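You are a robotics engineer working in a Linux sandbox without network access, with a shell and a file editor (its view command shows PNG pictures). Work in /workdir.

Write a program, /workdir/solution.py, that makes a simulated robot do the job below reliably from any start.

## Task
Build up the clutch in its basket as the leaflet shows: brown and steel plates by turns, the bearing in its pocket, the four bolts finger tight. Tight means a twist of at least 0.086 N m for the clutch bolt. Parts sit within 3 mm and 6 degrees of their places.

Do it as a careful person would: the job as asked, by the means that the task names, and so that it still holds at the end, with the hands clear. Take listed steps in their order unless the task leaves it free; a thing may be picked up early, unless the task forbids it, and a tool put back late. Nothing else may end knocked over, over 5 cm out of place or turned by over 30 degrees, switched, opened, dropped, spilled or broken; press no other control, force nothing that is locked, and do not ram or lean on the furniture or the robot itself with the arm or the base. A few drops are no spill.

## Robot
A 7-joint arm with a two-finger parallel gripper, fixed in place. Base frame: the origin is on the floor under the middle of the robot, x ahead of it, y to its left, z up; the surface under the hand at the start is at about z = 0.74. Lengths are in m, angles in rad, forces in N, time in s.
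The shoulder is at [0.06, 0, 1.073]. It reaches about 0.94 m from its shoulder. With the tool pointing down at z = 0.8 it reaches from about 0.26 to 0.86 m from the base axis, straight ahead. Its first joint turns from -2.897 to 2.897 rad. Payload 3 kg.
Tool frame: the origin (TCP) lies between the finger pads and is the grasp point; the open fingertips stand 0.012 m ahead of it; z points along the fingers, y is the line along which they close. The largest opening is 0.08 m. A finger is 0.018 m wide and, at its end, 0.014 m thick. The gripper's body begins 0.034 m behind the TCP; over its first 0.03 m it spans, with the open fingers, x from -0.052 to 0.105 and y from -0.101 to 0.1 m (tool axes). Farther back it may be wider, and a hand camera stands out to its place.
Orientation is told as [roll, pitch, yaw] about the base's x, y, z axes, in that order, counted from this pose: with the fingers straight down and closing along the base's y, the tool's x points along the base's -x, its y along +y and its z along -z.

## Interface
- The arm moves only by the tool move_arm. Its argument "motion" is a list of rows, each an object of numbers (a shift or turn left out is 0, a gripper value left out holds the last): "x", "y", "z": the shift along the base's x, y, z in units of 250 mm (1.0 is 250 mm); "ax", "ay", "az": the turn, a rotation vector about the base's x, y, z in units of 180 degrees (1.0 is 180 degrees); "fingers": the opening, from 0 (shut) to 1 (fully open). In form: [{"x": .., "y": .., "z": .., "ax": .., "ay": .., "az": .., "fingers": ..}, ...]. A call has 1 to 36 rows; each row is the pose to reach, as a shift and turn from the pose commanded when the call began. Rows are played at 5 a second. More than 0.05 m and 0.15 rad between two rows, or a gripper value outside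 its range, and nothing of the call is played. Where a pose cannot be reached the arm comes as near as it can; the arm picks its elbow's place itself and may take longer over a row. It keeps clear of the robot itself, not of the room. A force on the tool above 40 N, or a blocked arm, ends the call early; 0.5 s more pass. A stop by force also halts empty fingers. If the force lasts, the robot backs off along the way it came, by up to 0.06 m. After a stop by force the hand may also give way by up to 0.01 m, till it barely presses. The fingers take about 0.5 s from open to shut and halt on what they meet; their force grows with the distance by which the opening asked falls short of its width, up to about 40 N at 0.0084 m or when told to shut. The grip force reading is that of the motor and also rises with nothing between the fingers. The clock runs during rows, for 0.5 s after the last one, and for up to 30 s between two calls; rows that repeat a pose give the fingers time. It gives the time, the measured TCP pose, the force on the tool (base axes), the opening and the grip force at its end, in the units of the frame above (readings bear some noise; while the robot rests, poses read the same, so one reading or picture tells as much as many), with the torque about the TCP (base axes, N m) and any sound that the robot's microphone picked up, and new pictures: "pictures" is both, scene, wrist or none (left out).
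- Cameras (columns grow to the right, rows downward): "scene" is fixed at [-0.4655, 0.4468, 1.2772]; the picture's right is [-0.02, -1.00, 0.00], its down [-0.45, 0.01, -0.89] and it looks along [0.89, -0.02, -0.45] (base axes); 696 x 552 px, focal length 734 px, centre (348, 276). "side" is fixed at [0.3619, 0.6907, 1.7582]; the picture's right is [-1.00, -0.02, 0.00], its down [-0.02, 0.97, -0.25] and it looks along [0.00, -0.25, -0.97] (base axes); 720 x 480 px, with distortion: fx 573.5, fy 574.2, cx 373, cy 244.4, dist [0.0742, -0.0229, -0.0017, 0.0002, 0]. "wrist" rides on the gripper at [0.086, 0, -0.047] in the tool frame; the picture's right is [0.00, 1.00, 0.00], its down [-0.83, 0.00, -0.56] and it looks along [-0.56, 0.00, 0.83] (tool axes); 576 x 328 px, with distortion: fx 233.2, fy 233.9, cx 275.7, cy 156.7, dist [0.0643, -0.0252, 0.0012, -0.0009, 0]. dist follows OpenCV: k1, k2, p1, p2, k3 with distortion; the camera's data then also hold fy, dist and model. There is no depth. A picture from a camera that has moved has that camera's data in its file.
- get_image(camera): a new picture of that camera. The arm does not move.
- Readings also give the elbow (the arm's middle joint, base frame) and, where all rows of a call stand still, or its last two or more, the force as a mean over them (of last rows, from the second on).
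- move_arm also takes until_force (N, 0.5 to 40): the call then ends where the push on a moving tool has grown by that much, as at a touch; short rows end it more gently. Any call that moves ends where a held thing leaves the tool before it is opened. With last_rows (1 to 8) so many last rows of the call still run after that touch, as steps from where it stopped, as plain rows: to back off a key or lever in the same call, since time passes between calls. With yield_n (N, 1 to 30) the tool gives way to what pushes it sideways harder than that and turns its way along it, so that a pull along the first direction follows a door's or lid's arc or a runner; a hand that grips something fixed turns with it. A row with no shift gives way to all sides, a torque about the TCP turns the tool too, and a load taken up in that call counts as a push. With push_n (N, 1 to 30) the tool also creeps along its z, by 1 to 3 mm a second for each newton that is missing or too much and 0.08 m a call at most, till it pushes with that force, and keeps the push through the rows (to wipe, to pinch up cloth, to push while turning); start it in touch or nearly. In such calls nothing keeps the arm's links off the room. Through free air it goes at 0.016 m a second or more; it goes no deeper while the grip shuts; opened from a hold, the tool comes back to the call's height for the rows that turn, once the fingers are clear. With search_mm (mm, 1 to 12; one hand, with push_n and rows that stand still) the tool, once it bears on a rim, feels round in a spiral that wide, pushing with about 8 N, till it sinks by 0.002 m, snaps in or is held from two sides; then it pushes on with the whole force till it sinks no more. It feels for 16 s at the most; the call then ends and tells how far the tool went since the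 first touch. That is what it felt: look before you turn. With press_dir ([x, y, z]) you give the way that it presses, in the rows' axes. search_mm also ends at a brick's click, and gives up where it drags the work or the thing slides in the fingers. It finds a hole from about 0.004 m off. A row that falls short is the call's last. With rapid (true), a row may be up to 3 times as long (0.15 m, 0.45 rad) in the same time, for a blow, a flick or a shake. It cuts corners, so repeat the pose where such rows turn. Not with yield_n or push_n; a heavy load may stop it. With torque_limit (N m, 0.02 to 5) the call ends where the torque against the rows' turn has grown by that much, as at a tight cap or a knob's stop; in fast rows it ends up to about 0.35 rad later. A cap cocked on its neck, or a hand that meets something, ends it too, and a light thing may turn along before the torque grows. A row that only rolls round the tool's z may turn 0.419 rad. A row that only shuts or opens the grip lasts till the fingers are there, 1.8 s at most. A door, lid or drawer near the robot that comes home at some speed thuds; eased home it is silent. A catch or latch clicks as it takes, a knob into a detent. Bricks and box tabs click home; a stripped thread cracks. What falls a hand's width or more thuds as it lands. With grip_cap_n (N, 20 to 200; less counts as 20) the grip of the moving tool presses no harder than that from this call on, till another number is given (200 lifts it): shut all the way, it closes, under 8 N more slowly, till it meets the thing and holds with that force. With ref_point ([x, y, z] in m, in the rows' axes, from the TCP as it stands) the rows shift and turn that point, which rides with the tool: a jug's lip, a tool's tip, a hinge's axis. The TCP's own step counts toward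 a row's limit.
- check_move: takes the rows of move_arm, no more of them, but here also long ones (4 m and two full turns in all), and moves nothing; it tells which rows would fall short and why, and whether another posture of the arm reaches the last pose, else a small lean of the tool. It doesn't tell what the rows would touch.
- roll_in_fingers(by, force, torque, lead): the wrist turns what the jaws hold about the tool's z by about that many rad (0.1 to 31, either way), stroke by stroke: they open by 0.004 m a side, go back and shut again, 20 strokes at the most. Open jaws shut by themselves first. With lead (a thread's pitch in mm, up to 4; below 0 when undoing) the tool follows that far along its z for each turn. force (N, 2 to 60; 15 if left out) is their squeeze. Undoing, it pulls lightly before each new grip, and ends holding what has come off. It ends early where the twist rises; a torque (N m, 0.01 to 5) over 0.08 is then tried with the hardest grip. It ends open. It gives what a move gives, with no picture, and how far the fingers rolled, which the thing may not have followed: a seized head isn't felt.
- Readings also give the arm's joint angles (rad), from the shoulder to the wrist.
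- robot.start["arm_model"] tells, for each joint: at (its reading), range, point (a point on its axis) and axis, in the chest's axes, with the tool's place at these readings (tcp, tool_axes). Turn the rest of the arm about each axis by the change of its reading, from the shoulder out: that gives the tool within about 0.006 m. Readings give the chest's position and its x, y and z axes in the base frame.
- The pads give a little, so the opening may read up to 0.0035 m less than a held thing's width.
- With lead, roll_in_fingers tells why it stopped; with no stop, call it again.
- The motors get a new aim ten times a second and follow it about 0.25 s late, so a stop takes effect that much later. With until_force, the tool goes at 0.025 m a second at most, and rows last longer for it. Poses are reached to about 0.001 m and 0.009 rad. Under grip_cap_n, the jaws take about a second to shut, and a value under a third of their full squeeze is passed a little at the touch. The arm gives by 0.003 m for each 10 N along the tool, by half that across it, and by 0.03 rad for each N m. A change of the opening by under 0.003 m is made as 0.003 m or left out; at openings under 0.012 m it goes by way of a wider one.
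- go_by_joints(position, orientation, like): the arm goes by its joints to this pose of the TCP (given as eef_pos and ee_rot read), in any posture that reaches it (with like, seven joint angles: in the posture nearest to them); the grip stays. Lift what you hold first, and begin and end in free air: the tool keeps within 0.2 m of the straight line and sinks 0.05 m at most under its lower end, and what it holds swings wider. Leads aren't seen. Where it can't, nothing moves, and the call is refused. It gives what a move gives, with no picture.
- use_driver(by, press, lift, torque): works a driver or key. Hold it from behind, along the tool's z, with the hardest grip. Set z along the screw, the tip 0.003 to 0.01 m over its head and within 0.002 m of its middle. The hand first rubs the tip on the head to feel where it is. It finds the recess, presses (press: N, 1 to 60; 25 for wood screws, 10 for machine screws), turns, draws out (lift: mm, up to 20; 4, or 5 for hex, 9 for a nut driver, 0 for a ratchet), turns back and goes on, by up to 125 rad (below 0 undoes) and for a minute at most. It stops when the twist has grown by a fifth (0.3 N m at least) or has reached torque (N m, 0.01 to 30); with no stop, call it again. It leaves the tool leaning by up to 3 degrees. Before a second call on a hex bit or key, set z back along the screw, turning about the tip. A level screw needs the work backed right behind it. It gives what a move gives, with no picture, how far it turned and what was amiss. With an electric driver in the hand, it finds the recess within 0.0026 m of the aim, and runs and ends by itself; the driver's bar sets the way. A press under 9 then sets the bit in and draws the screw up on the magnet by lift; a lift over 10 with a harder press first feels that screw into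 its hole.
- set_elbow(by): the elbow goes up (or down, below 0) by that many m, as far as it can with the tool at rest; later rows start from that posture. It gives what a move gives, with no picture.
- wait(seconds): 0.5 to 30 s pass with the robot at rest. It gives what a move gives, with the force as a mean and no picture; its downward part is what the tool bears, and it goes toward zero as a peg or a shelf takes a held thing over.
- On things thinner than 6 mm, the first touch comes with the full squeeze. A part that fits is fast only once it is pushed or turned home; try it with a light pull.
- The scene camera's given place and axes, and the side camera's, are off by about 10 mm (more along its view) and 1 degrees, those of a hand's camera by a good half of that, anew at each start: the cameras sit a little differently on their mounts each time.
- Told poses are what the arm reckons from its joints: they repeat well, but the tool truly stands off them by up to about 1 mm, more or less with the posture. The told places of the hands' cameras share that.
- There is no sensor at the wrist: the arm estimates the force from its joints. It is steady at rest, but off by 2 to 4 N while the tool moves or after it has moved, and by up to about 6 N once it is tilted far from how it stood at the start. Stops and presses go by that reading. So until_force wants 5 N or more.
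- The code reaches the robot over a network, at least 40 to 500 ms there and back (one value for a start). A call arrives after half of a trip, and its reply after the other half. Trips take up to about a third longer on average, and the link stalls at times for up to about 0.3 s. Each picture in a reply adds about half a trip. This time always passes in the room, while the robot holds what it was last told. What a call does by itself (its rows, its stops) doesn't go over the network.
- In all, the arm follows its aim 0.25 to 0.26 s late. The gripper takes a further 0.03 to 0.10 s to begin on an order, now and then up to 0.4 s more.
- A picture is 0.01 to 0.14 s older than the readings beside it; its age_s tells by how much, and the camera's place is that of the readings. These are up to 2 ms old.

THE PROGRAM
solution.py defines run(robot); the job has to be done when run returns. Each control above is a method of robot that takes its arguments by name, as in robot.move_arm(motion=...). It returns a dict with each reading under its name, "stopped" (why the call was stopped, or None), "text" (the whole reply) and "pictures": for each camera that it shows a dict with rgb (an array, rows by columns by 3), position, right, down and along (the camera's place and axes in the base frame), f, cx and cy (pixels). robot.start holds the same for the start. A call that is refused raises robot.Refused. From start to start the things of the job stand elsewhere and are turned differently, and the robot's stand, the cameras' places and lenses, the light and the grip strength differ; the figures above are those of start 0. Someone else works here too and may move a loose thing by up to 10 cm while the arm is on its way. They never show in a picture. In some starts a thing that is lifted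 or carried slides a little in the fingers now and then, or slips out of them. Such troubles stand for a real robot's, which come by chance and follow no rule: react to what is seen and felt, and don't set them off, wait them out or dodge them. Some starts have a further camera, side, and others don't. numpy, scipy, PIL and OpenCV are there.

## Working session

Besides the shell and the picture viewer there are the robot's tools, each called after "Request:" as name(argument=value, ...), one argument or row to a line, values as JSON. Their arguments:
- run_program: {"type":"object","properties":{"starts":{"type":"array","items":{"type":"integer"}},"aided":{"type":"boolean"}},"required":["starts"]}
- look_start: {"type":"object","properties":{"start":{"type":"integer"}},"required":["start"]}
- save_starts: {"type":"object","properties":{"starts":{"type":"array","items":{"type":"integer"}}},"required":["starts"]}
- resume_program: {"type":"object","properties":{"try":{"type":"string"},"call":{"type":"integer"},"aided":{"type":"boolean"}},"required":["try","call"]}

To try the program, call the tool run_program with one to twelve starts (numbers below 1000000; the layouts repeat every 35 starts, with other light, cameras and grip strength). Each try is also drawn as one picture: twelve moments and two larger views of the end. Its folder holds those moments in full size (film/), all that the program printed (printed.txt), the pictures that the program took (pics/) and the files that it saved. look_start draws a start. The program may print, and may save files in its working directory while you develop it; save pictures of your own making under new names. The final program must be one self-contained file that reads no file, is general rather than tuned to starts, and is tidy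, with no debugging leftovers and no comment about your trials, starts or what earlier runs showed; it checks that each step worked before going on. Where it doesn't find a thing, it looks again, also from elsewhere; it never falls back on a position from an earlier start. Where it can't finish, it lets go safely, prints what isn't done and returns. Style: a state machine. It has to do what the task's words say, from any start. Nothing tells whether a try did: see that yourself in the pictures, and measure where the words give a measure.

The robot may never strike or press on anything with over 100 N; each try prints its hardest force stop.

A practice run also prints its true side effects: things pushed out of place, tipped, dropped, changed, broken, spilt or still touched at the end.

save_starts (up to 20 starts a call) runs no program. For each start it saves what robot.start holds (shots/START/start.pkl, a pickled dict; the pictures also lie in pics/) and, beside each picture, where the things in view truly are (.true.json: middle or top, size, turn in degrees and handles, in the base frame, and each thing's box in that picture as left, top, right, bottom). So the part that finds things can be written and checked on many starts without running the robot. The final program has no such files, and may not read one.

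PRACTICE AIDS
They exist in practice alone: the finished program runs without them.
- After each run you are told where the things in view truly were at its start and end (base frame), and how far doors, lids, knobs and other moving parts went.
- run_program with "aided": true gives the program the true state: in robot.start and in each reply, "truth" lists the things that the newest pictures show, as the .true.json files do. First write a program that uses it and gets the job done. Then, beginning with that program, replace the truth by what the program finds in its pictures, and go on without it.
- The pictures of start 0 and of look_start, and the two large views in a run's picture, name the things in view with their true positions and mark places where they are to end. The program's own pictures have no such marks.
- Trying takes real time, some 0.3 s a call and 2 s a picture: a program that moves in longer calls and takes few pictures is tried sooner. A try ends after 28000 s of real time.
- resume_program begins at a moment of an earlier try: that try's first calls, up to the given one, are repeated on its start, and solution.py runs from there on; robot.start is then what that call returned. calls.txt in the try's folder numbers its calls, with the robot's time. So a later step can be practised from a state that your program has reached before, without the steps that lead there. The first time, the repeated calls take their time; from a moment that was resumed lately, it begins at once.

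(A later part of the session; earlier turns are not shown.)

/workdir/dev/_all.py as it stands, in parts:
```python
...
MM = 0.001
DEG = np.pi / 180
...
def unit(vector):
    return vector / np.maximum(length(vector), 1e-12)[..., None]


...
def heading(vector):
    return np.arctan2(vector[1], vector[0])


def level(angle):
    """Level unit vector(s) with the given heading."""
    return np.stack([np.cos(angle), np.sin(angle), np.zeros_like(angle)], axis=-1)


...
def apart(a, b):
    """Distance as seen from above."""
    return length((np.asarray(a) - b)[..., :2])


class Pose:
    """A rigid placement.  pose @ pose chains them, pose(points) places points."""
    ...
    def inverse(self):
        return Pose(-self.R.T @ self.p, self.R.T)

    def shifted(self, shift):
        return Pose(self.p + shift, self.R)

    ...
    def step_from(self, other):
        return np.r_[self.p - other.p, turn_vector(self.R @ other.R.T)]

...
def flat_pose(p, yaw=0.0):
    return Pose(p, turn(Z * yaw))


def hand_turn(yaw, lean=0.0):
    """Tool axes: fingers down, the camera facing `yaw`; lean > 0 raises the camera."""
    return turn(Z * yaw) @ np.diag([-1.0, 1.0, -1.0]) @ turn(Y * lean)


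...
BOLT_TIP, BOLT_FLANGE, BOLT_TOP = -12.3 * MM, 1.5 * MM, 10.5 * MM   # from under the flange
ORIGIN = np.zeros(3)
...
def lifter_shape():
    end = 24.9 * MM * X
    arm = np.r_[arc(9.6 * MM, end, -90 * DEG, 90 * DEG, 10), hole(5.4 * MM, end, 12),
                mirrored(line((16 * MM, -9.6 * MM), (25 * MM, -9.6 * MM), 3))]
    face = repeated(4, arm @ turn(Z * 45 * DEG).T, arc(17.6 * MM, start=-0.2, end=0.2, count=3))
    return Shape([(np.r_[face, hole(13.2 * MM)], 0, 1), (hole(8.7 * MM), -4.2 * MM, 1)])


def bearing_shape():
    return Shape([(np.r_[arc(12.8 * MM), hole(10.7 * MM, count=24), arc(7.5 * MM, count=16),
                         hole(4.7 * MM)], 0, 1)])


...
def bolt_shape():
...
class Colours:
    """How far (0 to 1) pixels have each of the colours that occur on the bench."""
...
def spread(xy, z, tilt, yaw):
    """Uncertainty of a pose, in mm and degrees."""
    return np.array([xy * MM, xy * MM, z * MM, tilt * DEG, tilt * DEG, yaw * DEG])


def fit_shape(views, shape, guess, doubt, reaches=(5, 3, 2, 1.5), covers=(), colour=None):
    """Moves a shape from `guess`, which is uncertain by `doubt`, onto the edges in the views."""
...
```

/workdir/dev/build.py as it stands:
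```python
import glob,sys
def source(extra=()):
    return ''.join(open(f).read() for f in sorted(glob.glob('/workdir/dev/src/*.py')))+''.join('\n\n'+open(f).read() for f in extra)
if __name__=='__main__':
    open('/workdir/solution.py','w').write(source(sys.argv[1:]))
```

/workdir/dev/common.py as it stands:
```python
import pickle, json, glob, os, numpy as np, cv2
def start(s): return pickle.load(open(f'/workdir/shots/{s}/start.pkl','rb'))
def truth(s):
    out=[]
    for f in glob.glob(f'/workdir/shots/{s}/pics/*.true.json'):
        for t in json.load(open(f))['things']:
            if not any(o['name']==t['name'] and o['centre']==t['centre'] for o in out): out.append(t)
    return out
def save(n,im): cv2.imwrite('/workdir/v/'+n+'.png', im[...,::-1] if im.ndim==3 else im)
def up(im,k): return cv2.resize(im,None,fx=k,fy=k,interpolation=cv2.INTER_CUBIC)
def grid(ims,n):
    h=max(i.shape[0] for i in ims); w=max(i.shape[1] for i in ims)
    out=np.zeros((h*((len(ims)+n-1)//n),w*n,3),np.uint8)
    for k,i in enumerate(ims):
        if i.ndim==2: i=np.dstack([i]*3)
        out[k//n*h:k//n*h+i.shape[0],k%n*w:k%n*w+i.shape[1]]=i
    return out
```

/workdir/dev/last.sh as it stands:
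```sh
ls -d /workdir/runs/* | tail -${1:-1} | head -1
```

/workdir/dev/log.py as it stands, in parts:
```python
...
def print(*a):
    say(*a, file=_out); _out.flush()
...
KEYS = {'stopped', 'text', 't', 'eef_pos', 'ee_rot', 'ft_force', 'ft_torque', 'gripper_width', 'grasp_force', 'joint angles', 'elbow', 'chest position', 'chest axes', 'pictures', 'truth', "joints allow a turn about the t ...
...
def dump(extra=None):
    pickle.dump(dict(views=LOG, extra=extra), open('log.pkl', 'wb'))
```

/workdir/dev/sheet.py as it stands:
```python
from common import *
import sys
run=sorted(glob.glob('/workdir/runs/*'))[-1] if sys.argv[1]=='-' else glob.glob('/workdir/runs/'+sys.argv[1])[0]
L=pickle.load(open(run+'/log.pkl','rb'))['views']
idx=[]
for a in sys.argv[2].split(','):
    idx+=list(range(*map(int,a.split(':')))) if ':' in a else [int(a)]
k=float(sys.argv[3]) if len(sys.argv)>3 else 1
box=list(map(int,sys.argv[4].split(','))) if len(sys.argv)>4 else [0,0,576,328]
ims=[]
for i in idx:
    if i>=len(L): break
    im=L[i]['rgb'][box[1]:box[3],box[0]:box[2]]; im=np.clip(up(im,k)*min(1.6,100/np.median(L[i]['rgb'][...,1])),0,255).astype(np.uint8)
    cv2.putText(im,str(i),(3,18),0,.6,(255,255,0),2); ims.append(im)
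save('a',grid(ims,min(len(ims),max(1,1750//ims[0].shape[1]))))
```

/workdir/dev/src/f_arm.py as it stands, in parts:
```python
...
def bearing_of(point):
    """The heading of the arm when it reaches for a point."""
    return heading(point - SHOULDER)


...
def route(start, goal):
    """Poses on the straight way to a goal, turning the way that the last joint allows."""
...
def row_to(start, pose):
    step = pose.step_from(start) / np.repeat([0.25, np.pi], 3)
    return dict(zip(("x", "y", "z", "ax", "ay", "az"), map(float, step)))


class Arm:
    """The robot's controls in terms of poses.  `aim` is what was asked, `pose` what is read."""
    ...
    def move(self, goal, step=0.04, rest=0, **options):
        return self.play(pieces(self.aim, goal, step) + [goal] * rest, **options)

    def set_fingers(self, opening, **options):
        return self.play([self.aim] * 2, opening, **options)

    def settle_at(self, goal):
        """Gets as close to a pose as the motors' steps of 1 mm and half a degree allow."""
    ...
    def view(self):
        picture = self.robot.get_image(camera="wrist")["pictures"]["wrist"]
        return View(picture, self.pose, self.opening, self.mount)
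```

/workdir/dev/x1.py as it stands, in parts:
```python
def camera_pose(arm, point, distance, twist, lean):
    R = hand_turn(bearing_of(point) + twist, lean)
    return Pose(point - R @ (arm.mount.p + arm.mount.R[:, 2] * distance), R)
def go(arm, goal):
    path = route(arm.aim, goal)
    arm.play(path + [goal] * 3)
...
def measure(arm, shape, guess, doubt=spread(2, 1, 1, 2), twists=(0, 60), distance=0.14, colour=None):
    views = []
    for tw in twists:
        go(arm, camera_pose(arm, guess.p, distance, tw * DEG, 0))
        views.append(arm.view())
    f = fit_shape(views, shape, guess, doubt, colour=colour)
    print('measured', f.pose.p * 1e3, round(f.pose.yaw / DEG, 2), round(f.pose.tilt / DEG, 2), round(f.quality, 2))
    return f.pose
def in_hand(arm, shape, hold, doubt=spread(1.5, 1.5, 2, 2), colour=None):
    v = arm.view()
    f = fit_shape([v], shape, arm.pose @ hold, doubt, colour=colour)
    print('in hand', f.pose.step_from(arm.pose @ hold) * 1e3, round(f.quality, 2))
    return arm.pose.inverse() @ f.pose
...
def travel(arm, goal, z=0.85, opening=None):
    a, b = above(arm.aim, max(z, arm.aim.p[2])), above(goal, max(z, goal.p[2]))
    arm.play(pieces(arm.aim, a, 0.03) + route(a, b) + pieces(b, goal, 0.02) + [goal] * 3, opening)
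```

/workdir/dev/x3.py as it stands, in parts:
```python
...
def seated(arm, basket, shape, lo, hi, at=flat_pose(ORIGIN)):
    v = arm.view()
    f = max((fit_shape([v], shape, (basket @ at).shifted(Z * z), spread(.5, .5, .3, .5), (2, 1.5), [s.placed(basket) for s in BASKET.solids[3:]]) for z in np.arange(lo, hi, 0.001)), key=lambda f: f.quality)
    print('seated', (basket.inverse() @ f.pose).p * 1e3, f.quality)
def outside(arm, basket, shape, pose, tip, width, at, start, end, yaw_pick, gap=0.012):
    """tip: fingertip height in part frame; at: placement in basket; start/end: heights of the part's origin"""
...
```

```bash
cd /workdir/dev; R=$(sh last.sh); awk '/seated/{n++} n>=7' $R/log.txt | grep -v "^   \[" | cut -c1-170; tail -42 $R/log.txt | cut -c1-150
```

```text
seated [ 0.08  0.05 44.55] 0.7726977590261168
measured [472.4  595.89 745.11] 53.89 0.19 0.83
in hand [0.39 0.23 0.12 1.02 3.02 2.32] 0.73
in hand [ 0.06  0.03 -0.01  1.52 -2.65 -0.63] 0.72
off by [-0.48 -0.34  0.12 -3.39  2.1   1.17]
part at [-0.09 -0.2  48.72]
seated [ 0.06 -0.05 49.2 ] 0.6928811282677301
measured [324.29 541.26 752.08] 148.3 0.16 0.66
in hand [ 0.91 -0.3   1.2  21.72 18.58 -0.25] 0.8
in hand [-0.14 -0.05 -0.25 23.36 -8.32 -0.08] 0.68
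off by [ 0.06 -0.3  -0.3  -0.32 -2.17  4.03]
part at [16.91 17.77 62.39]
measured [420.39 668.85 751.83] 89.82 0.08 0.6
in hand [ -0.23   0.92   0.26  23.41 -22.71   0.09] 0.57
in hand [  0.15   0.46   0.28 -16.54  -5.97  -0.14] 0.64
off by [-0.18 -0.15  0.36  2.52  1.85 -2.56]
part at [-17.69  17.67  61.16]
measured [337.37 598.38 752.16] 125.41 0.03 0.61
in hand [-0.39 -0.35 -0.14 22.27 12.56 -0.07] 0.63
in hand [-0.16 -0.67  0.66  7.09 -9.94 -0.12] 0.54
off by [-0.2   0.58 -0.32 -2.12  0.67 -0.14]
part at [-17.22 -17.78  61.88]
measured [268.17 527.21 751.96] 163.48 0.03 0.63
in hand [-1.13  0.14 -0.7   3.52 -6.99 -0.3 ] 0.69
in hand [ 0.17  0.1   0.02 -3.62 14.35 -0.39] 0.67
off by [ 0.21  0.07  0.08  1.96 -1.81 -3.73]
part at [ 17.33 -17.32  60.68]
lifter [224.91 412.79 752.48] [-0.08 -0.19  0.98] 0.8686910427521238
in hand [-0.32 -0.37 -0.31 -2.65 -4.64  0.97] 0.69
in hand [ 0.01  0.12 -0.06 -2.13 -5.94 -3.11] 0.67
off by [-0.31  0.55 -0.5  -0.88  2.62 -3.31]
part at [ 0.22  0.4  79.2 ]
seated [ 0.15  0.19 71.03] 0.3356419664953972
measured [408.6  320.07 750.01] -134.96 0.1 0.74
in hand [  0.24  -0.63  -0.3    8.4  -25.28   0.19] 0.16
in hand [ 0.29  0.42 -0.02  2.93 34.1   0.36] 0.19
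off by [-0.12  0.49  0.09 -3.72  2.59  1.92]
part at [-0.   -0.07 85.68]
seated [-0.12 -0.17 88.9 ] 0.21423363577536997
   [t 372.9 n6 p [224.2 411.3 789.1] err [-0.2 -0.3  0.3  1.5 -1.7  1. ] F [2.2, 0.2, -0.5] w 42.9 g 40  ]
   [view 71]
in hand [-0.32 -0.37 -0.31 -2.65 -4.64  0.97] 0.69
   [t 380.9 n33 p [420.  482.3 841.3] err [-0.3  0.3  0.6  1.3 -1.3 -0.2] F [1.8, 0.4, -0.3] w 42.9 g 40  ]
   [view 72]
in hand [ 0.01  0.12 -0.06 -2.13 -5.94 -3.11] 0.67
   [t 382.6 n4 p [420.  482.4 840.3] err [-0.3  0.4  0.6  1.3 -0.2 -0.2] F [2.0, 0.5, -0.7] w 42.9 g 40  ]
off by [-0.31  0.55 -0.5  -0.88  2.62 -3.31]
   [t 384.6 n7 p [420.2 482.3 826. ] err [-0.1  0.3  0.3  1.3 -0.2 -0.2] F [1.9, 0.3, -0.9] w 42.9 g 40  ]
part at [ 0.22  0.4  79.2 ]
   [view 73]
   [t 385.8 n2 p [420.2 482.3 826. ] err [-0.1  0.3  0.3  1.3 -0.2 -0.2] F [1.9, 0.2, -0.8] w 42.9 g 20  ]
   [t 387.4 n5 p [420.  482.2 876.4] err [-0.3  0.2  0.7  1.3 -0.2 -0.2] F [1.8, 1.3, -1.7] w 42.9 g 20  ]
   [view 74]
seated [ 0.15  0.19 71.03] 0.3356419664953972
   [t 389.9 n8 p [422.1 330.3 797.4] err [-0.1  0.3  0.1 -2.7  2.9 -0.1] F [1.6, 0.8, -2.4] w 42.9 g 20  ]
   [view 75]
   [t 393.1 n12 p [407.2 336.  797.1] err [ 0.2 -0.5 -0.2 -1.5 -2.4 -3.3] F [2.5, -0.7, -0.8] w 42.9 g 21  ]
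   [view 76]
measured [408.6  320.07 750.01] -134.96 0.1 0.74
   [t 398.6 n23 p [408.4 320.2 777.2] err [-0.2  0.2  0.2  1.9 -3.  -4.5] F [1.9, 1.4, 0.2] w 42.9 g 21  ]
   [t 400.4 n7 p [408.2 320.7 762.3] err [-0.4  0.6  5.3  1.9 -3.  -4.5] F [2.1, 0.9, -0.3] w 42.9 g 21 stopped in row 6: the force on the tool change
   [t 401.6 n2 p [408.2 320.7 762.3] err [0. 0. 0. 0. 0. 0.] F [2.2, 0.9, -1.2] w 42.9 g 40  ]
   [t 403.4 n6 p [407.9 320.3 791.9] err [-0.3 -0.4 -0.4  0.   0.   0. ] F [1.8, -0.9, -2.3] w 42.9 g 40  ]
   [view 77]
in hand [  0.24  -0.63  -0.3    8.4  -25.28   0.19] 0.16
   [t 411.3 n32 p [420.7 480.1 853. ] err [-0.  -0.6  0.2  3.3  2.4  1.6] F [2.7, 0.5, -1.4] w 42.9 g 39  ]
   [view 78]
in hand [ 0.29  0.42 -0.02  2.93 34.1   0.36] 0.19
   [t 412.9 n4 p [419.9 480.8 852.9] err [0.2 0.1 0.1 2.  3.4 1.8] F [3.3, 0.8, -1.6] w 42.9 g 39  ]
off by [-0.12  0.49  0.09 -3.72  2.59  1.92]
   [t 414.9 n7 p [420.1 480.3 838.5] err [ 0.4 -0.4 -0.3  2.   3.4  1.8] F [2.8, 1.1, -1.3] w 42.9 g 39  ]
part at [-0.   -0.07 85.68]
   [view 79]
   [t 416.1 n2 p [420.2 480.3 838.5] err [ 0.5 -0.4 -0.3  2.   3.4  1.8] F [2.9, 1.0, -1.2] w 42.9 g 39  ]
   [t 417.8 n5 p [419.9 480.6 888.6] err [ 0.2 -0.1 -0.2  2.   3.4  1.8] F [1.8, 0.9, -2.2] w 42.9 g 39  ]
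   [view 80]
seated [-0.12 -0.17 88.9 ] 0.21423363577536997
   [t 419.6 n5 p [428.1 489.6 865.8] err [-0.1 -0.4  0.  -1.8 -2.4 -5.8] F [0.7, -0.3, -1.7] w 42.6 g 39  ]
   [view 81]
   [t 423.6 n16 p [413.3 490.2 865.9] err [ 0.8  0.4  0.1 -3.2  2.4  1.4] F [2.0, 0.5, -0.7] w 42.6 g 39  ]
   [view 82]
```

```bash
cd /workdir/dev; R=$(sh last.sh); grep -n "" $R/calls.txt | sed -n 215,232p | cut -c1-140; python3 sheet.py - 68,69,70,71,72,73 1.6 130,40,450,328; python3 -c "
import pickle;print(pickle.load(open('$R/log.pkl','rb'))['extra'])"
```

```text
215:215 353.5 s move_arm
216:216 355.1 s move_arm
217:217 359.4 s move_arm
218:218 359.5 s get_image
219:219 362.8 s move_arm
220:220 362.9 s get_image
221:221 367.3 s move_arm
222:222 369.3 s move_arm
223:223 371.1 s move_arm
224:224 372.9 s move_arm
225:225 373.0 s get_image
226:226 378.9 s move_arm
227:227 380.9 s move_arm
228:228 381.1 s get_image
229:229 382.6 s move_arm
230:230 384.6 s move_arm
231:231 384.7 s get_image
232:232 385.8 s move_arm
(array([0.42042135, 0.48207813, 0.7402019 ]), np.float64(0.7861142289260558), array([ 0.0830988 ,  0.0027186 , -0.05256349]), array([[-0.00899493, -0.83185103, -0.55492607],
       [ 0.99994579, -0.00457206, -0.00935471],
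       [ 0.00524457, -0.55498014,  0.83184707]]))
```

View /workdir/v/a.png

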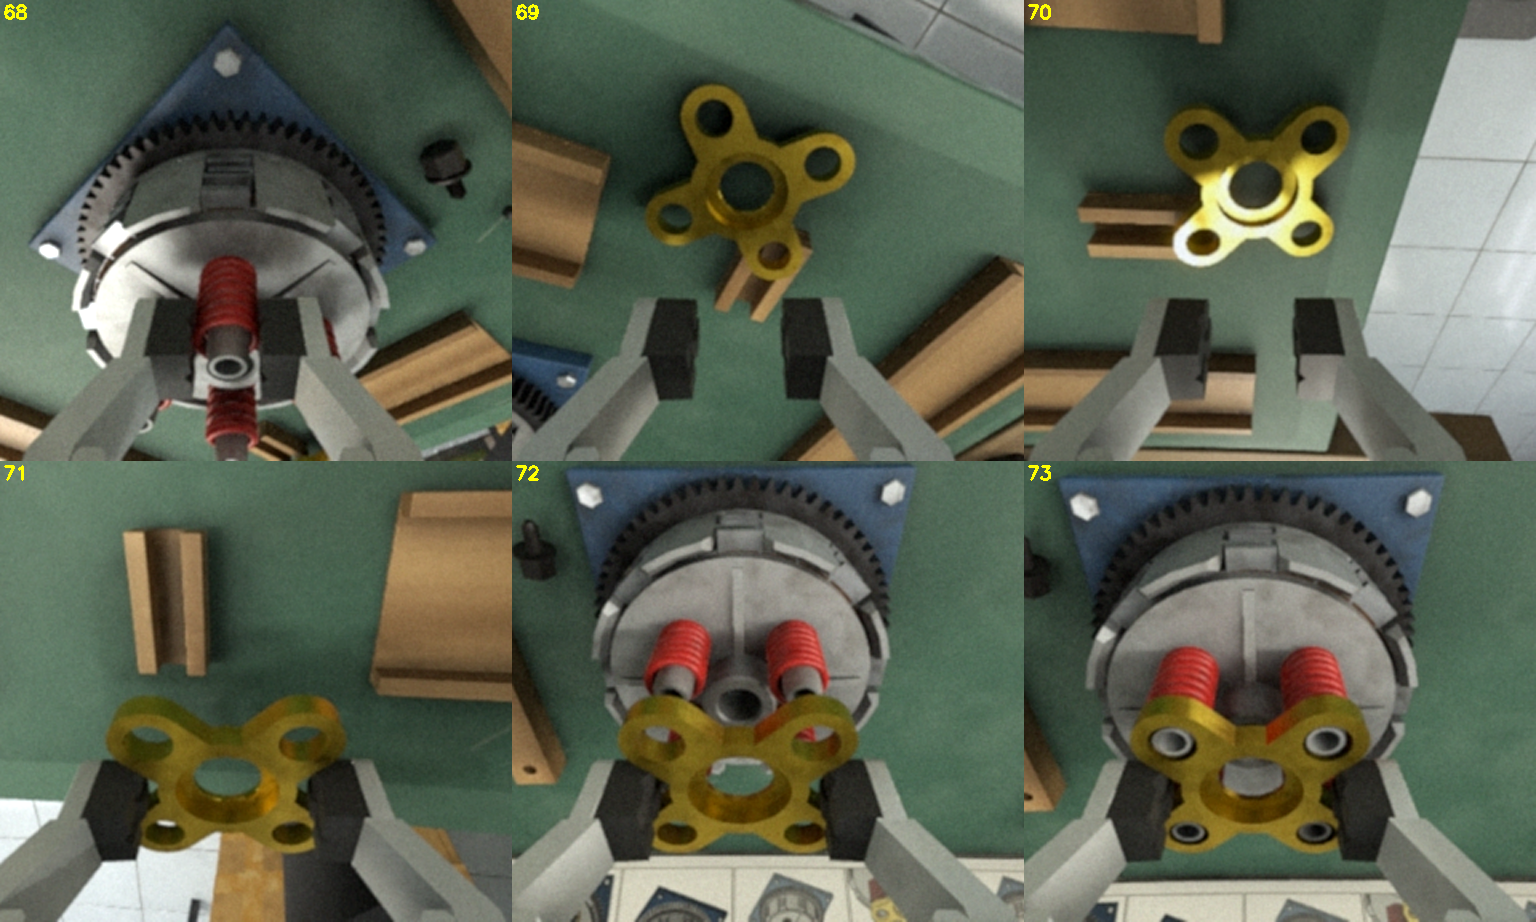

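```bash
cd /workdir/dev; cat > x4.py <<'EOF'
def lying(centre, a):
    axis = level(a) * np.cos(10 * DEG) - Z * np.sin(10 * DEG)
    R = np.c_[np.cross(level(a + np.pi / 2), axis), level(a + np.pi / 2), axis]
    return Pose(np.array(centre) + axis * 0.001, R)
def run(robot):
    r = robot.move_arm(motion=[dict(fingers=0.65)] * 2, pictures='wrist')
    robot.start.update(r)
    arm = Arm(robot)
    basket = flat_pose([0.42042135, 0.48207813, 0.7402019], 0.7861142289260558)
    arm.mount = Pose([0.0830988, 0.0027186, -0.05256349], [[-0.00899493, -0.83185103, -0.55492607], [0.99994579, -0.00457206, -0.00935471], [0.00524457, -0.55498014, 0.83184707]])
    try:
        arm.move(arm.aim.shifted(Z * 0.04), rest=3)
        seated(arm, basket, lifter_shape(), 0.07, 0.09)
        sh = bearing_shape()
        pose = measure(arm, sh, flat_pose([0.409, 0.32, 0.75], basket.yaw + np.pi), spread(2, .3, .3, .1), distance=0.12)
        outside(arm, basket, sh, pose, -0.005, 0.026, flat_pose(ORIGIN), 0.10, 0.085, 0)
        seated(arm, basket, sh, 0.08, 0.095)
        for tw in (0, 90):
            go(arm, camera_pose(arm, basket(Z * 0.07), 0.13, tw * DEG, 0)); arm.view()
        sh = bolt_shape()
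        arm.set_fingers(0.08)
        for c in ([0.436, 0.364, 0.748], [0.455, 0.4, 0.748]):
            views = []
            for tw, lean in ((-90, 0), (-45, 0.3), (0, 0)):
                travel(arm, camera_pose(arm, np.array(c), 0.17, tw * DEG, lean)); views.append(arm.view())
            fits = [fit_shape(views, sh, lying(c, a), spread(2, 1, 3, 15), colour=Colours.black) for a in np.arange(12) * np.pi / 6]
            f = max(fits, key=lambda f: f.quality)
            print('bolt', f.pose.p * 1e3, f.pose.axis, f.quality, [round(g.quality, 2) for g in fits])
        travel(arm, Pose(basket(Z * 0.16), hand_turn(bearing_of(basket.p))))
        for tw in (-90, -60, 0, 45, 90, 120, 150, 180):
            goal = Pose(basket(Z * 0.16), hand_turn(bearing_of(basket.p) + tw * DEG))
            path = route(arm.aim, goal)[2::3] + [Pose(goal.p, hand_turn(bearing_of(basket.p) + tw * DEG, l * DEG)) for l in range(0, 91, 10)]
            print(tw, robot.check_move(motion=[row_to(arm.aim, p) for p in path])['text'][:400])
    finally:
        dump((basket.p, basket.yaw, arm.mount.p, arm.mount.R))
EOF
python3 build.py log.py x1.py x3.py x4.py
```

```text
(no output)
```

Request:
resume_program(
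  try="008_start0",
  call=231,
)

```text
start 0: the program ran to its end; ended at 454 s after 48 calls; force stops 0; side effects: none; picture: runs/009_start0/film.png
truly, at the start (base frame, m): friction plate middle [0.325, 0.377, 0.752], turned -45.0 degrees; steel plate middle [0.464, 0.203, 0.751], turned -41.0 degrees; friction plate middle [0.161, 0.535, 0.752], turned -45.0 degrees; steel plate middle [0.553, 0.299, 0.751], turned -46.0 degrees; friction plate middle [0.255, 0.629, 0.752], turned -45.0 degrees; steel plate middle [0.67, 0.412, 0.748], turned -46.0 degrees; friction plate middle [0.349, 0.723, 0.752], turned -45.0 degrees; pressure plate middle [0.473, 0.595, 0.749], turned -126.0 degrees; clutch spring middle [0.325, 0.541, 0.752], turned -136.0 degrees; clutch spring middle [0.421, 0.668, 0.752], turned -20.0 degrees; clutch spring middle [0.338, 0.598, 0.752], turned 101.0 degrees; clutch spring middle [0.269, 0.527, 0.752], turned 157.0 degrees; lifter plate middle [0.225, 0.413, 0.749], turned -45.0 degrees; release bearing middle [0.409, 0.32, 0.745], turned -154.0 degrees; clutch bolt middle [0.436, 0.364, 0.748], turned -98.0 degrees; clutch bolt middle [0.455, 0.4, 0.748], turned 32.0 degrees
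truly, at the end (base frame, m): friction plate middle [0.421, 0.481, 0.767], turned -45.0 degrees; steel plate middle [0.421, 0.481, 0.77], turned -45.0 degrees; friction plate middle [0.42, 0.482, 0.772], turned -46.0 degrees; steel plate middle [0.421, 0.481, 0.775], turned -45.0 degrees; friction plate middle [0.421, 0.482, 0.777], turned -45.0 degrees; steel plate middle [0.421, 0.482, 0.78], turned -45.0 degrees; friction plate middle [0.42, 0.482, 0.783], turned -45.0 degrees; pressure plate middle [0.421, 0.481, 0.794], turned -135.0 degrees; clutch spring middle [0.42, 0.506, 0.801], turned 166.0 degrees; clutch spring middle [0.397, 0.481, 0.801], turned 71.0 degrees; clutch spring middle [0.421, 0.457, 0.801], turned 67.0 degrees; clutch spring middle [0.445, 0.481, 0.801], turned 171.0 degrees; lifter plate middle [0.42, 0.482, 0.816], turned 135.0 degrees; release bearing middle [0.42, 0.482, 0.82], turned 26.0 degrees; clutch bolt middle [0.436, 0.364, 0.748], turned -98.0 degrees; clutch bolt middle [0.455, 0.4, 0.748], turned 32.0 degrees
```

```bash
cd /workdir/dev; R=$(sh last.sh); grep -v "^   \[" $R/log.txt | cut -c1-400; python3 sheet.py - 0:14 1 130,40,450,328
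```

```text
seated [-0.    0.12 78.81] 0.720539705321776
measured [408.56 320.24 750.09] -134.96 0.04 0.77
in hand [ 0.38 -0.03  0.02  0.42  1.68 -0.02] 0.73
in hand [ -0.72  -0.39   0.41  -6.61 -23.14  -0.46] 0.67
off by [ 0.17 -0.53  0.13 -1.26 -1.09  0.74]
part at [ 0.25 -0.44 86.03]
seated [-0.73  0.49 85.61] 0.7324158287922684
bolt [436.45 363.3  746.91] [-0.14 -0.98 -0.17] 0.5349093581269452 [0.13, 0.17, 0.2, 0.2, 0.17, 0.13, 0.19, 0.16, 0.53, 0.53, 0.39, 0.12]
bolt [455.04 400.92 746.78] [ 0.83  0.52 -0.19] 0.4728339757061348 [0.47, 0.47, 0.47, 0.15, 0.08, 0.12, 0.16, 0.17, 0.16, 0.13, 0.09, 0.13]
-90 every row is in reach
-60 every row is in reach
0 would fall short: row 7, 8, 9, 10 (row 7: the arm is stretched; short by 0.002 m and 0.087 rad; no clear posture reaches the last pose from here)
45 would fall short: row 12 (row 12: the arm is stretched; short by 0.001 m and 0.175 rad; no clear posture reaches the last pose from here; it does with the tool turned by [0.0, 0.0, 0.524] rad about the base axes)
90 every row is in reach
120 every row is in reach
150 every row is in reach
180 would fall short: row 9, 10, 11, 12, 13, 14, 16, 17, 18 (row 9: joint 2, 7 at its end (1 is at the shoulder); short by 0.001 m and 0.314 rad; another posture of the arm reaches the last pose)
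```

View /workdir/v/a.png

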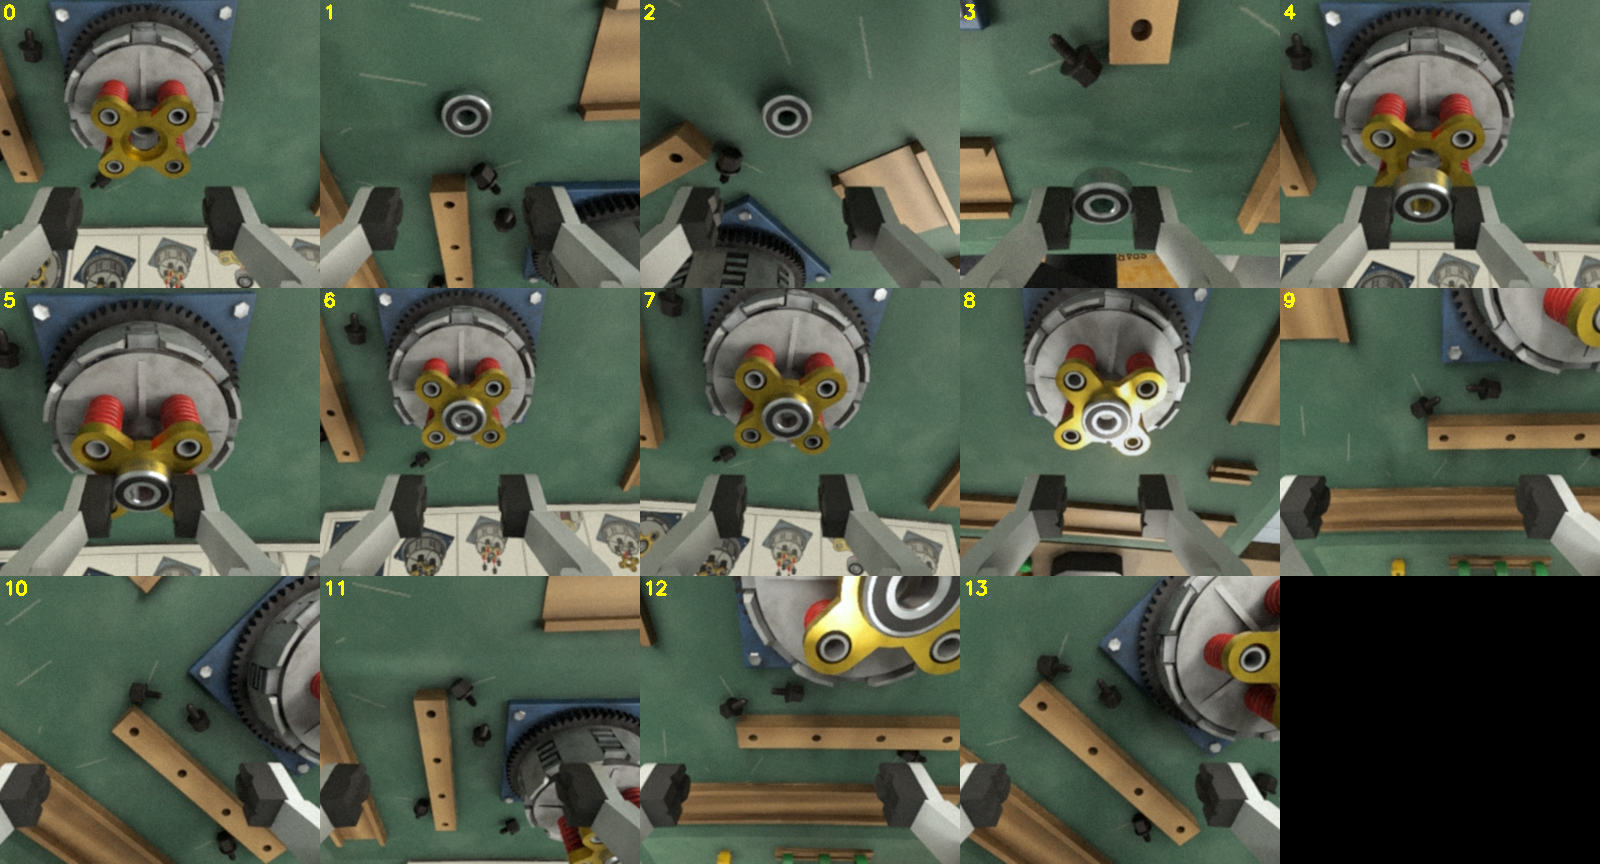

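```bash
cd /workdir/dev; R=$(sh last.sh); grep -n "" $R/log.txt | sed -n 18,28p | cut -c1-150; tail -12 $R/calls.txt; cat > x5.py <<'EOF'
def lying(centre, a):
    axis = level(a) * np.cos(10 * DEG) - Z * np.sin(10 * DEG)
    R = np.c_[np.cross(level(a + np.pi / 2), axis), level(a + np.pi / 2), axis]
    return Pose(np.array(centre) + axis * 0.001, R)
def setup(robot):
    r = robot.move_arm(motion=[dict()] * 2, pictures='wrist')
    robot.start.update(r)
    arm = Arm(robot)
    basket = flat_pose([0.42042135, 0.48207813, 0.7402019], 0.7861142289260558)
    arm.mount = Pose([0.0830988, 0.0027186, -0.05256349], [[-0.00899493, -0.83185103, -0.55492607], [0.99994579, -0.00457206, -0.00935471], [0.00524457, -0.55498014, 0.83184707]])
    return arm, basket
def show(r):
    print({k: v for k, v in r.items() if k not in KEYS or k in ('stopped', 't', 'eef_pos', 'ft_force', 'ft_torque', 'gripper_width', 'joint angles', 'elbow')})
def grab(arm, bolt, flip, lean=0):
    a = heading(bolt.axis)
    p = bolt(Z * 0.0075); p[2] = 0.7402 + 0.012 + 0.0015 + 0.009 * abs(np.sin(lean))
    g = Pose(p, hand_turn(a + np.pi * flip, lean))
    g.p += unit((bolt(Z * 0.0075) - g(Z * 0.006)) * [1, 1, 0]) * apart(bolt(Z * 0.0075), g(Z * 0.006))
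    travel(arm, g.shifted(Z * 0.02), 0.84, 0.022)
    arm.settle_at(g.shifted(Z * 0.02))
    arm.move(arm.aim.shifted(-Z * 0.02), 0.004, rest=2, until_force=8)
    arm.view()
    arm.set_fingers(0)
    hold = arm.pose.inverse() @ bolt
    arm.move(arm.aim.shifted(Z * 0.03), 0.01, rest=3)
    return hold
def run(robot):
    arm, basket = setup(robot)
    sh = bolt_shape()
    try:
        bolt = lying(np.array([436.45 + .14, 363.3 + .98, 746.91]) * MM, heading([-0.14, -0.98]))
        hold = grab(arm, bolt, 1)
        in_hand(arm, sh, hold, colour=Colours.black)
        there = lying(basket([0, 0.14, 0.0072]), basket.yaw + np.pi / 2)
        travel(arm, (there @ hold.inverse()).shifted(Z * 0.01), 0.86)
        arm.move(arm.aim.shifted(-Z * 0.0095), 0.004, rest=2, until_force=8)
        arm.set_fingers(0.024)
        arm.move(arm.aim.shifted(Z * 0.05), rest=1)
        views = []
        for tw, lean in ((0, 0), (90, 0.2)):
            travel(arm, camera_pose(arm, there.p, 0.15, tw * DEG, lean), 0.83); views.append(arm.view())
        f = fit_shape(views, sh, there, spread(2, 1, 3, 15), colour=Colours.black)
        print('bolt', f.pose.step_from(there) * 1e3, f.pose.axis, f.quality)
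        hold = grab(arm, f.pose, 0, -12 * DEG)
        in_hand(arm, sh, hold, colour=Colours.black)
        yaw = bearing_of(basket.p) + 90 * DEG
        travel(arm, Pose(basket(Z * 0.15), hand_turn(yaw)), 0.88)
        go(arm, Pose(basket(Z * 0.15), hand_turn(yaw, 88 * DEG)))
        show(arm.reply)
        print('axis', (arm.pose @ hold).axis)
        in_hand(arm, sh, hold, colour=Colours.black)
        goal = arm.aim.shifted(basket(Z * 0.103) - (arm.aim @ hold)(Z * BOLT_TIP) + Z * BOLT_TIP)
        arm.move(goal, rest=3); arm.settle_at(goal)
        arm.view()
        show(robot.move_arm(motion=[{}], pictures='scene'))
        arm.move(arm.aim.shifted(-Z * 0.012), 0.003, rest=2, until_force=8)
        arm.view()
        arm.set_fingers(0.024)
        arm.view()
        arm.move(arm.aim.shifted(Z * 0.05), rest=1)
        go(arm, camera_pose(arm, basket(Z * 0.09), 0.14, 90 * DEG, 0)); arm.view()
    finally:
        dump((basket.p, basket.yaw, arm.mount.p, arm.mount.R))
EOF
python3 build.py log.py x1.py x3.py x5.py
```

```text
18:   [t 413.2 n4 p [421.7 482.1 846.6] err [ 0.  -0.2 -0.3 -3.3 -4.1  1.3] F [2.7, 0.3, -1.0] w 24.7 g 40  ]
19:off by [ 0.17 -0.53  0.13 -1.26 -1.09  0.74]
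20:   [t 415.2 n7 p [422.  482.5 832.5] err [ 0.3  0.2  0.6 -1.9 -5.6  1.2] F [2.7, 1.5, -0.7] w 24.7 g 39  ]
21:part at [ 0.25 -0.44 86.03]
22:   [view 5]
23:   [t 416.5 n2 p [421.7 482.4 832.6] err [ 0.   0.1  0.7 -1.9  1.5  1.2] F [2.8, 2.7, 1.7] w 30.7 g 0  ]
24:   [t 418.1 n5 p [421.7 481.8 881.5] err [ 0.  -0.5 -0.4 -4.1  3.6  1.2] F [2.6, -0.5, -1.7] w 30.7 g 0  ]
25:   [view 6]
26:seated [-0.73  0.49 85.61] 0.7324158287922684
27:   [t 420.0 n5 p [428.1 490.1 866.1] err [-0.1  0.1  0.3  0.   0.   1.2] F [0.5, -0.5, -0.8] w 30.7 g 0  ]
28:   [view 7]
268 447.3 s get_image
269 450.4 s move_arm
270 450.5 s get_image
271 453.0 s move_arm
272 453.2 s check_move
273 453.3 s check_move
274 453.4 s check_move
275 453.6 s check_move
276 453.7 s check_move
277 453.8 s check_move
278 453.9 s check_move
279 454.0 s check_move
```

Request:
resume_program(
  try="009_start0",
  call=271,
)

```text
start 0: the program ran to its end; ended at 516 s after 40 calls; force stops 4, the hardest at 56 N; side effects: none; picture: runs/010_start0/film.png
truly, at the start (base frame, m): friction plate middle [0.325, 0.377, 0.752], turned -45.0 degrees; steel plate middle [0.464, 0.203, 0.751], turned -41.0 degrees; friction plate middle [0.161, 0.535, 0.752], turned -45.0 degrees; steel plate middle [0.553, 0.299, 0.751], turned -46.0 degrees; friction plate middle [0.255, 0.629, 0.752], turned -45.0 degrees; steel plate middle [0.67, 0.412, 0.748], turned -46.0 degrees; friction plate middle [0.349, 0.723, 0.752], turned -45.0 degrees; pressure plate middle [0.473, 0.595, 0.749], turned -126.0 degrees; clutch spring middle [0.325, 0.541, 0.752], turned -136.0 degrees; clutch spring middle [0.421, 0.668, 0.752], turned -20.0 degrees; clutch spring middle [0.338, 0.598, 0.752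], turned 101.0 degrees; clutch spring middle [0.269, 0.527, 0.752], turned 157.0 degrees; lifter plate middle [0.225, 0.413, 0.749], turned -45.0 degrees; release bearing middle [0.409, 0.32, 0.745], turned -154.0 degrees; clutch bolt middle [0.436, 0.364, 0.748], turned -98.0 degrees; clutch bolt middle [0.455, 0.4, 0.748], turned 32.0 degrees
truly, at the end (base frame, m): friction plate middle [0.421, 0.481, 0.767], turned -45.0 degrees; friction plate middle [0.42, 0.482, 0.772], turned -46.0 degrees; friction plate middle [0.421, 0.482, 0.777], turned -45.0 degrees; friction plate middle [0.42, 0.482, 0.783], turned -45.0 degrees; pressure plate middle [0.421, 0.481, 0.794], turned -135.0 degrees; clutch spring middle [0.42, 0.506, 0.801], turned 165.0 degrees; clutch spring middle [0.397, 0.482, 0.801], turned 71.0 degrees; clutch spring middle [0.421, 0.457, 0.801], turned 67.0 degrees; clutch spring middle [0.445, 0.481, 0.801], turned 171.0 degrees; lifter plate middle [0.421, 0.482, 0.816], turned 135.0 degrees; release bearing middle [0.42, 0.482, 0.82], turned 27.0 degrees; clutch bolt middle [0.436, 0.364, 0.748], turned -98.0 degrees; clutch bolt middle [0.455, 0.4, 0.748], turned 32.0 degrees; clutch bolt middle [0.535, 0.526, 0.748], turned 166.0 degrees; clutch bolt middle [0.577, 0.431, 0.748], turned -157.0 degrees; leaflet middle [0.607, 0.713, 0.873], turned -44.0 degrees
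```

```bash
cd /workdir/dev; R=$(sh last.sh); cat $R/log.txt | cut -c1-330; python3 sheet.py - 0:14 1.3 130,40,450,328; ls $R/pics | grep scene
```

```text
   [t 457.6 n12 p [435.6 355.9 773.7] err [ 0.2 -0.1  0.  -2.   0.3 -0.9] F [1.9, 0.8, -1.1] w 22.1 g 0  ]
   [t 459.0 n7 p [435.7 356.1 767.7] err [ 0.3  0.1 14.  -2.   0.3 -0.9] F [2.0, 0.3, -0.5] w 22.1 g 0 stopped in row 4: the force on the tool changed by as much as was asked; the commanded pose now lies on the row's line, as far along as the tool got {'stopped in row 4': "the force on the tool changed by as much as was asked; t
   [view 0]
   [t 460.4 n2 p [435.7 356.  768. ] err [ 0.  -0.1  0.3  0.   0.   0. ] F [2.3, 0.1, 0.4] w 0.0 g 29  ]
   [t 462.2 n6 p [435.4 356.1 797.2] err [-0.3  0.  -0.5  0.   0.   0. ] F [1.2, -0.1, -1.8] w 0.0 g 30  ]
   [view 1]
in hand [-0.21 -0.12 -0.14  0.11  0.12 -0.8 ] 0.02
   [t 468.9 n29 p [315.  586.7 778.2] err [-0.3  0.  -0.3  0.  -5.7  0.6] F [1.8, -0.5, -0.3] w 0.0 g 30  ]
   [t 470.5 n5 p [315.  586.8 768.9] err [-0.3  0.1 -0.1  1.4 -4.2  0.6] F [2.1, 0.2, -0.4] w 0.0 g 30  ]
   [t 471.7 n2 p [315.  586.7 768.9] err [-0.3  0.  -0.1  1.4 -4.2  0.6] F [2.1, 0.1, -0.4] w 23.9 g 0  ]
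   [t 472.9 n3 p [314.8 586.  819.2] err [-0.5 -0.7  0.2  2.1 -4.9  0.6] F [1.9, 0.2, -0.4] w 23.9 g 0  ]
   [t 477.6 n20 p [321.1 580.7 819.4] err [-0.7 -0.3 -0.   3.7 -1.6  0.5] F [2.3, 0.0, -1.2] w 23.9 g 0  ]
   [view 2]
   [t 482.0 n18 p [307.8 589.2 818. ] err [-0.4  0.5 -0.  -3.2  2.5 -2.1] F [0.4, 0.6, -0.1] w 23.9 g 0  ]
   [view 3]
bolt [ -0.06   0.04   0.01   0.56   0.12 -42.32] [-0.67  0.72 -0.17] 0.008211773305946133
   [t 485.4 n13 p [315.7 586.2 775.6] err [-0.7 -0.1  0.  -4.4  2.6  3.5] F [3.0, 0.8, 0.7] w 21.1 g 0  ]
   [t 486.8 n4 p [316.6 586.  775.6] err [-0.8 -0.3  0.  -3.3  2.3  3. ] F [2.9, 0.5, 0.9] w 21.1 g 0  ]
   [t 488.3 n4 p [316.6 586.  775.6] err [-0.8 -0.3  0.   5.4  2.3  3. ] F [2.9, 0.5, 0.9] w 21.1 g 0  ]
   [t 489.7 n4 p [316.6 586.1 775.6] err [-0.8 -0.2  0.   4.4  2.6  4.5] F [2.8, 0.6, 0.7] w 21.1 g 0  ]
   [t 491.7 n7 p [317.5 586.7 758.1] err [  0.1   0.4   2.5 -15.5 -15.7   2.5] F [2.4, 0.8, 6.7] w 21.1 g 0  ]
   [view 4]
   [t 493.1 n2 p [317.8 587.1 758.4] err [  0.4   0.8   2.8 -10.6 -15.1  -0.1] F [3.0, -1.1, 6.5] w 0.0 g 31  ]
   [t 495.0 n6 p [317.1 585.7 785.3] err [-0.3 -0.6 -0.3  0.1  1.4  2.9] F [2.5, 0.0, -0.4] w 0.0 g 31  ]
   [view 5]
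in hand [-0.46 -0.05  0.4   0.43  0.51  0.48] 0.03
   [t 498.2 n12 p [420.4 482.  889.5] err [-0.  -0.1 -0.7  0.6  5.8  1.4] F [1.4, 0.9, -0.1] w 0.0 g 31  ]
   [t 501.8 n15 p [420.1 482.2 889.7] err [-0.3  0.1 -0.5  4.4  0.1 -3.7] F [0.5, -1.5, -0.8] w 0.0 g 31  ]
{'stopped': None, 't': 501.8, 'eef_pos': [0.4201, 0.4822, 0.8897], 'ft_force': [0.5, -1.5, -0.8], 'mean force': [0.67, -1.55, -0.97], 'ft_torque': [-0.14, -0.08, 0.03], 'gripper_width': 0.0, 'joint angles': [1.155, 0.843, 0.161, 1.649, -1.346, 1.834, -0.595], 'elbow': [0.1649, 0.2708, 1.2218]}
axis [ 0.25 -0.19 -0.95]
   [view 6]
in hand [0.06 0.05 0.02 0.13 0.06 0.02] 0.01
   [t 503.2 n5 p [417.  486.1 834.5] err [ 0.7 -1.  22.7 -4.2 -5.7 -6.6] F [0.2, -1.4, 1.2] w 0.0 g 0 stopped in row 3: the force on the tool passed its limit at 40 N (the readings are from after the stop); the commanded pose is now the measured one {'stops so far': '1, the hardest at 40 N', 'stopped in row 3': 'the force on the
   [t 504.2 n4 p [418.1 487.4 834.5] err [  2.1   0.3  23.    1.9 -10.3  -3.8] F [-1.9, -3.4, 3.6] w 0.0 g 0 stopped in row 2: the force on the tool passed its limit at 56 N (the readings are from after the stop); the commanded pose is now the measured one {'stops so far': '2, the hardest at 56 N', 'stopped in row 2': 'the force
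   [t 505.2 n4 p [419.  488.3 834.5] err [ 2.9  0.9 23.   2.  -7.9  3. ] F [-2.2, -3.0, 3.9] w 0.0 g 0 stopped in row 2: the force on the tool passed its limit at 49 N (the readings are from after the stop); the commanded pose is now the measured one {'stops so far': '3, the hardest at 56 N', 'stopped in row 2': 'the force on th
   [t 506.3 n4 p [419.  488.4 834.5] err [  3.    1.1  23.    4.1 -10.2   1.9] F [-1.8, -4.3, 5.8] w 0.0 g 0 stopped in row 2: the force on the tool passed its limit at 45 N (the readings are from after the stop); the commanded pose is now the measured one {'stops so far': '4, the hardest at 56 N', 'stopped in row 2': 'the force
   [view 7]
{'stopped': None, 't': 507.3, 'eef_pos': [0.4194, 0.489, 0.8343], 'ft_force': [-1.6, -2.3, 5.6], 'mean force': [-1.64, -2.32, 5.53], 'ft_torque': [-0.15, 0.09, 0.16], 'gripper_width': 0.0, 'joint angles': [1.178, 0.984, 0.14, 1.548, -1.349, 1.822, -0.553], 'elbow': [0.1668, 0.2889, 1.1801], 'stops so far': '4, the hardest at 56 
   [t 508.5 n6 p [419.8 489.4 834.3] err [ 0.8  1.  11.8  0.6 -0.7 -0. ] F [-1.1, -2.4, 2.9] w 0.0 g 0 stopped in row 3: the force on the tool changed by as much as was asked; the commanded pose now lies on the row's line, as far along as the tool got {'stops so far': '4, the hardest at 56 N', 'stopped in row 3': "the force on t
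   [view 8]
   [t 510.6 n2 p [419.9 489.6 834.5] err [ 0.1  0.2  0.2 -1.  -0.3  2. ] F [-0.1, -1.5, 2.3] w 23.9 g 0  {'stops so far': '4, the hardest at 56 N'}]
   [view 9]
   [t 512.0 n3 p [419.8 488.7 884.3] err [ 0.  -0.7 -0.  -1.6 -9.1 -6.1] F [0.5, -2.1, -0.8] w 23.9 g 0  {'stops so far': '4, the hardest at 56 N'}]
   [t 515.6 n15 p [416.5 486.  893.8] err [-0.4 -0.4 -0.3 -3.8 -3.4 -0.6] F [2.5, 0.8, -1.1] w 23.9 g 0  {'stops so far': '4, the hardest at 56 N'}]
   [view 10]
349_scene.json
349_scene.png
```

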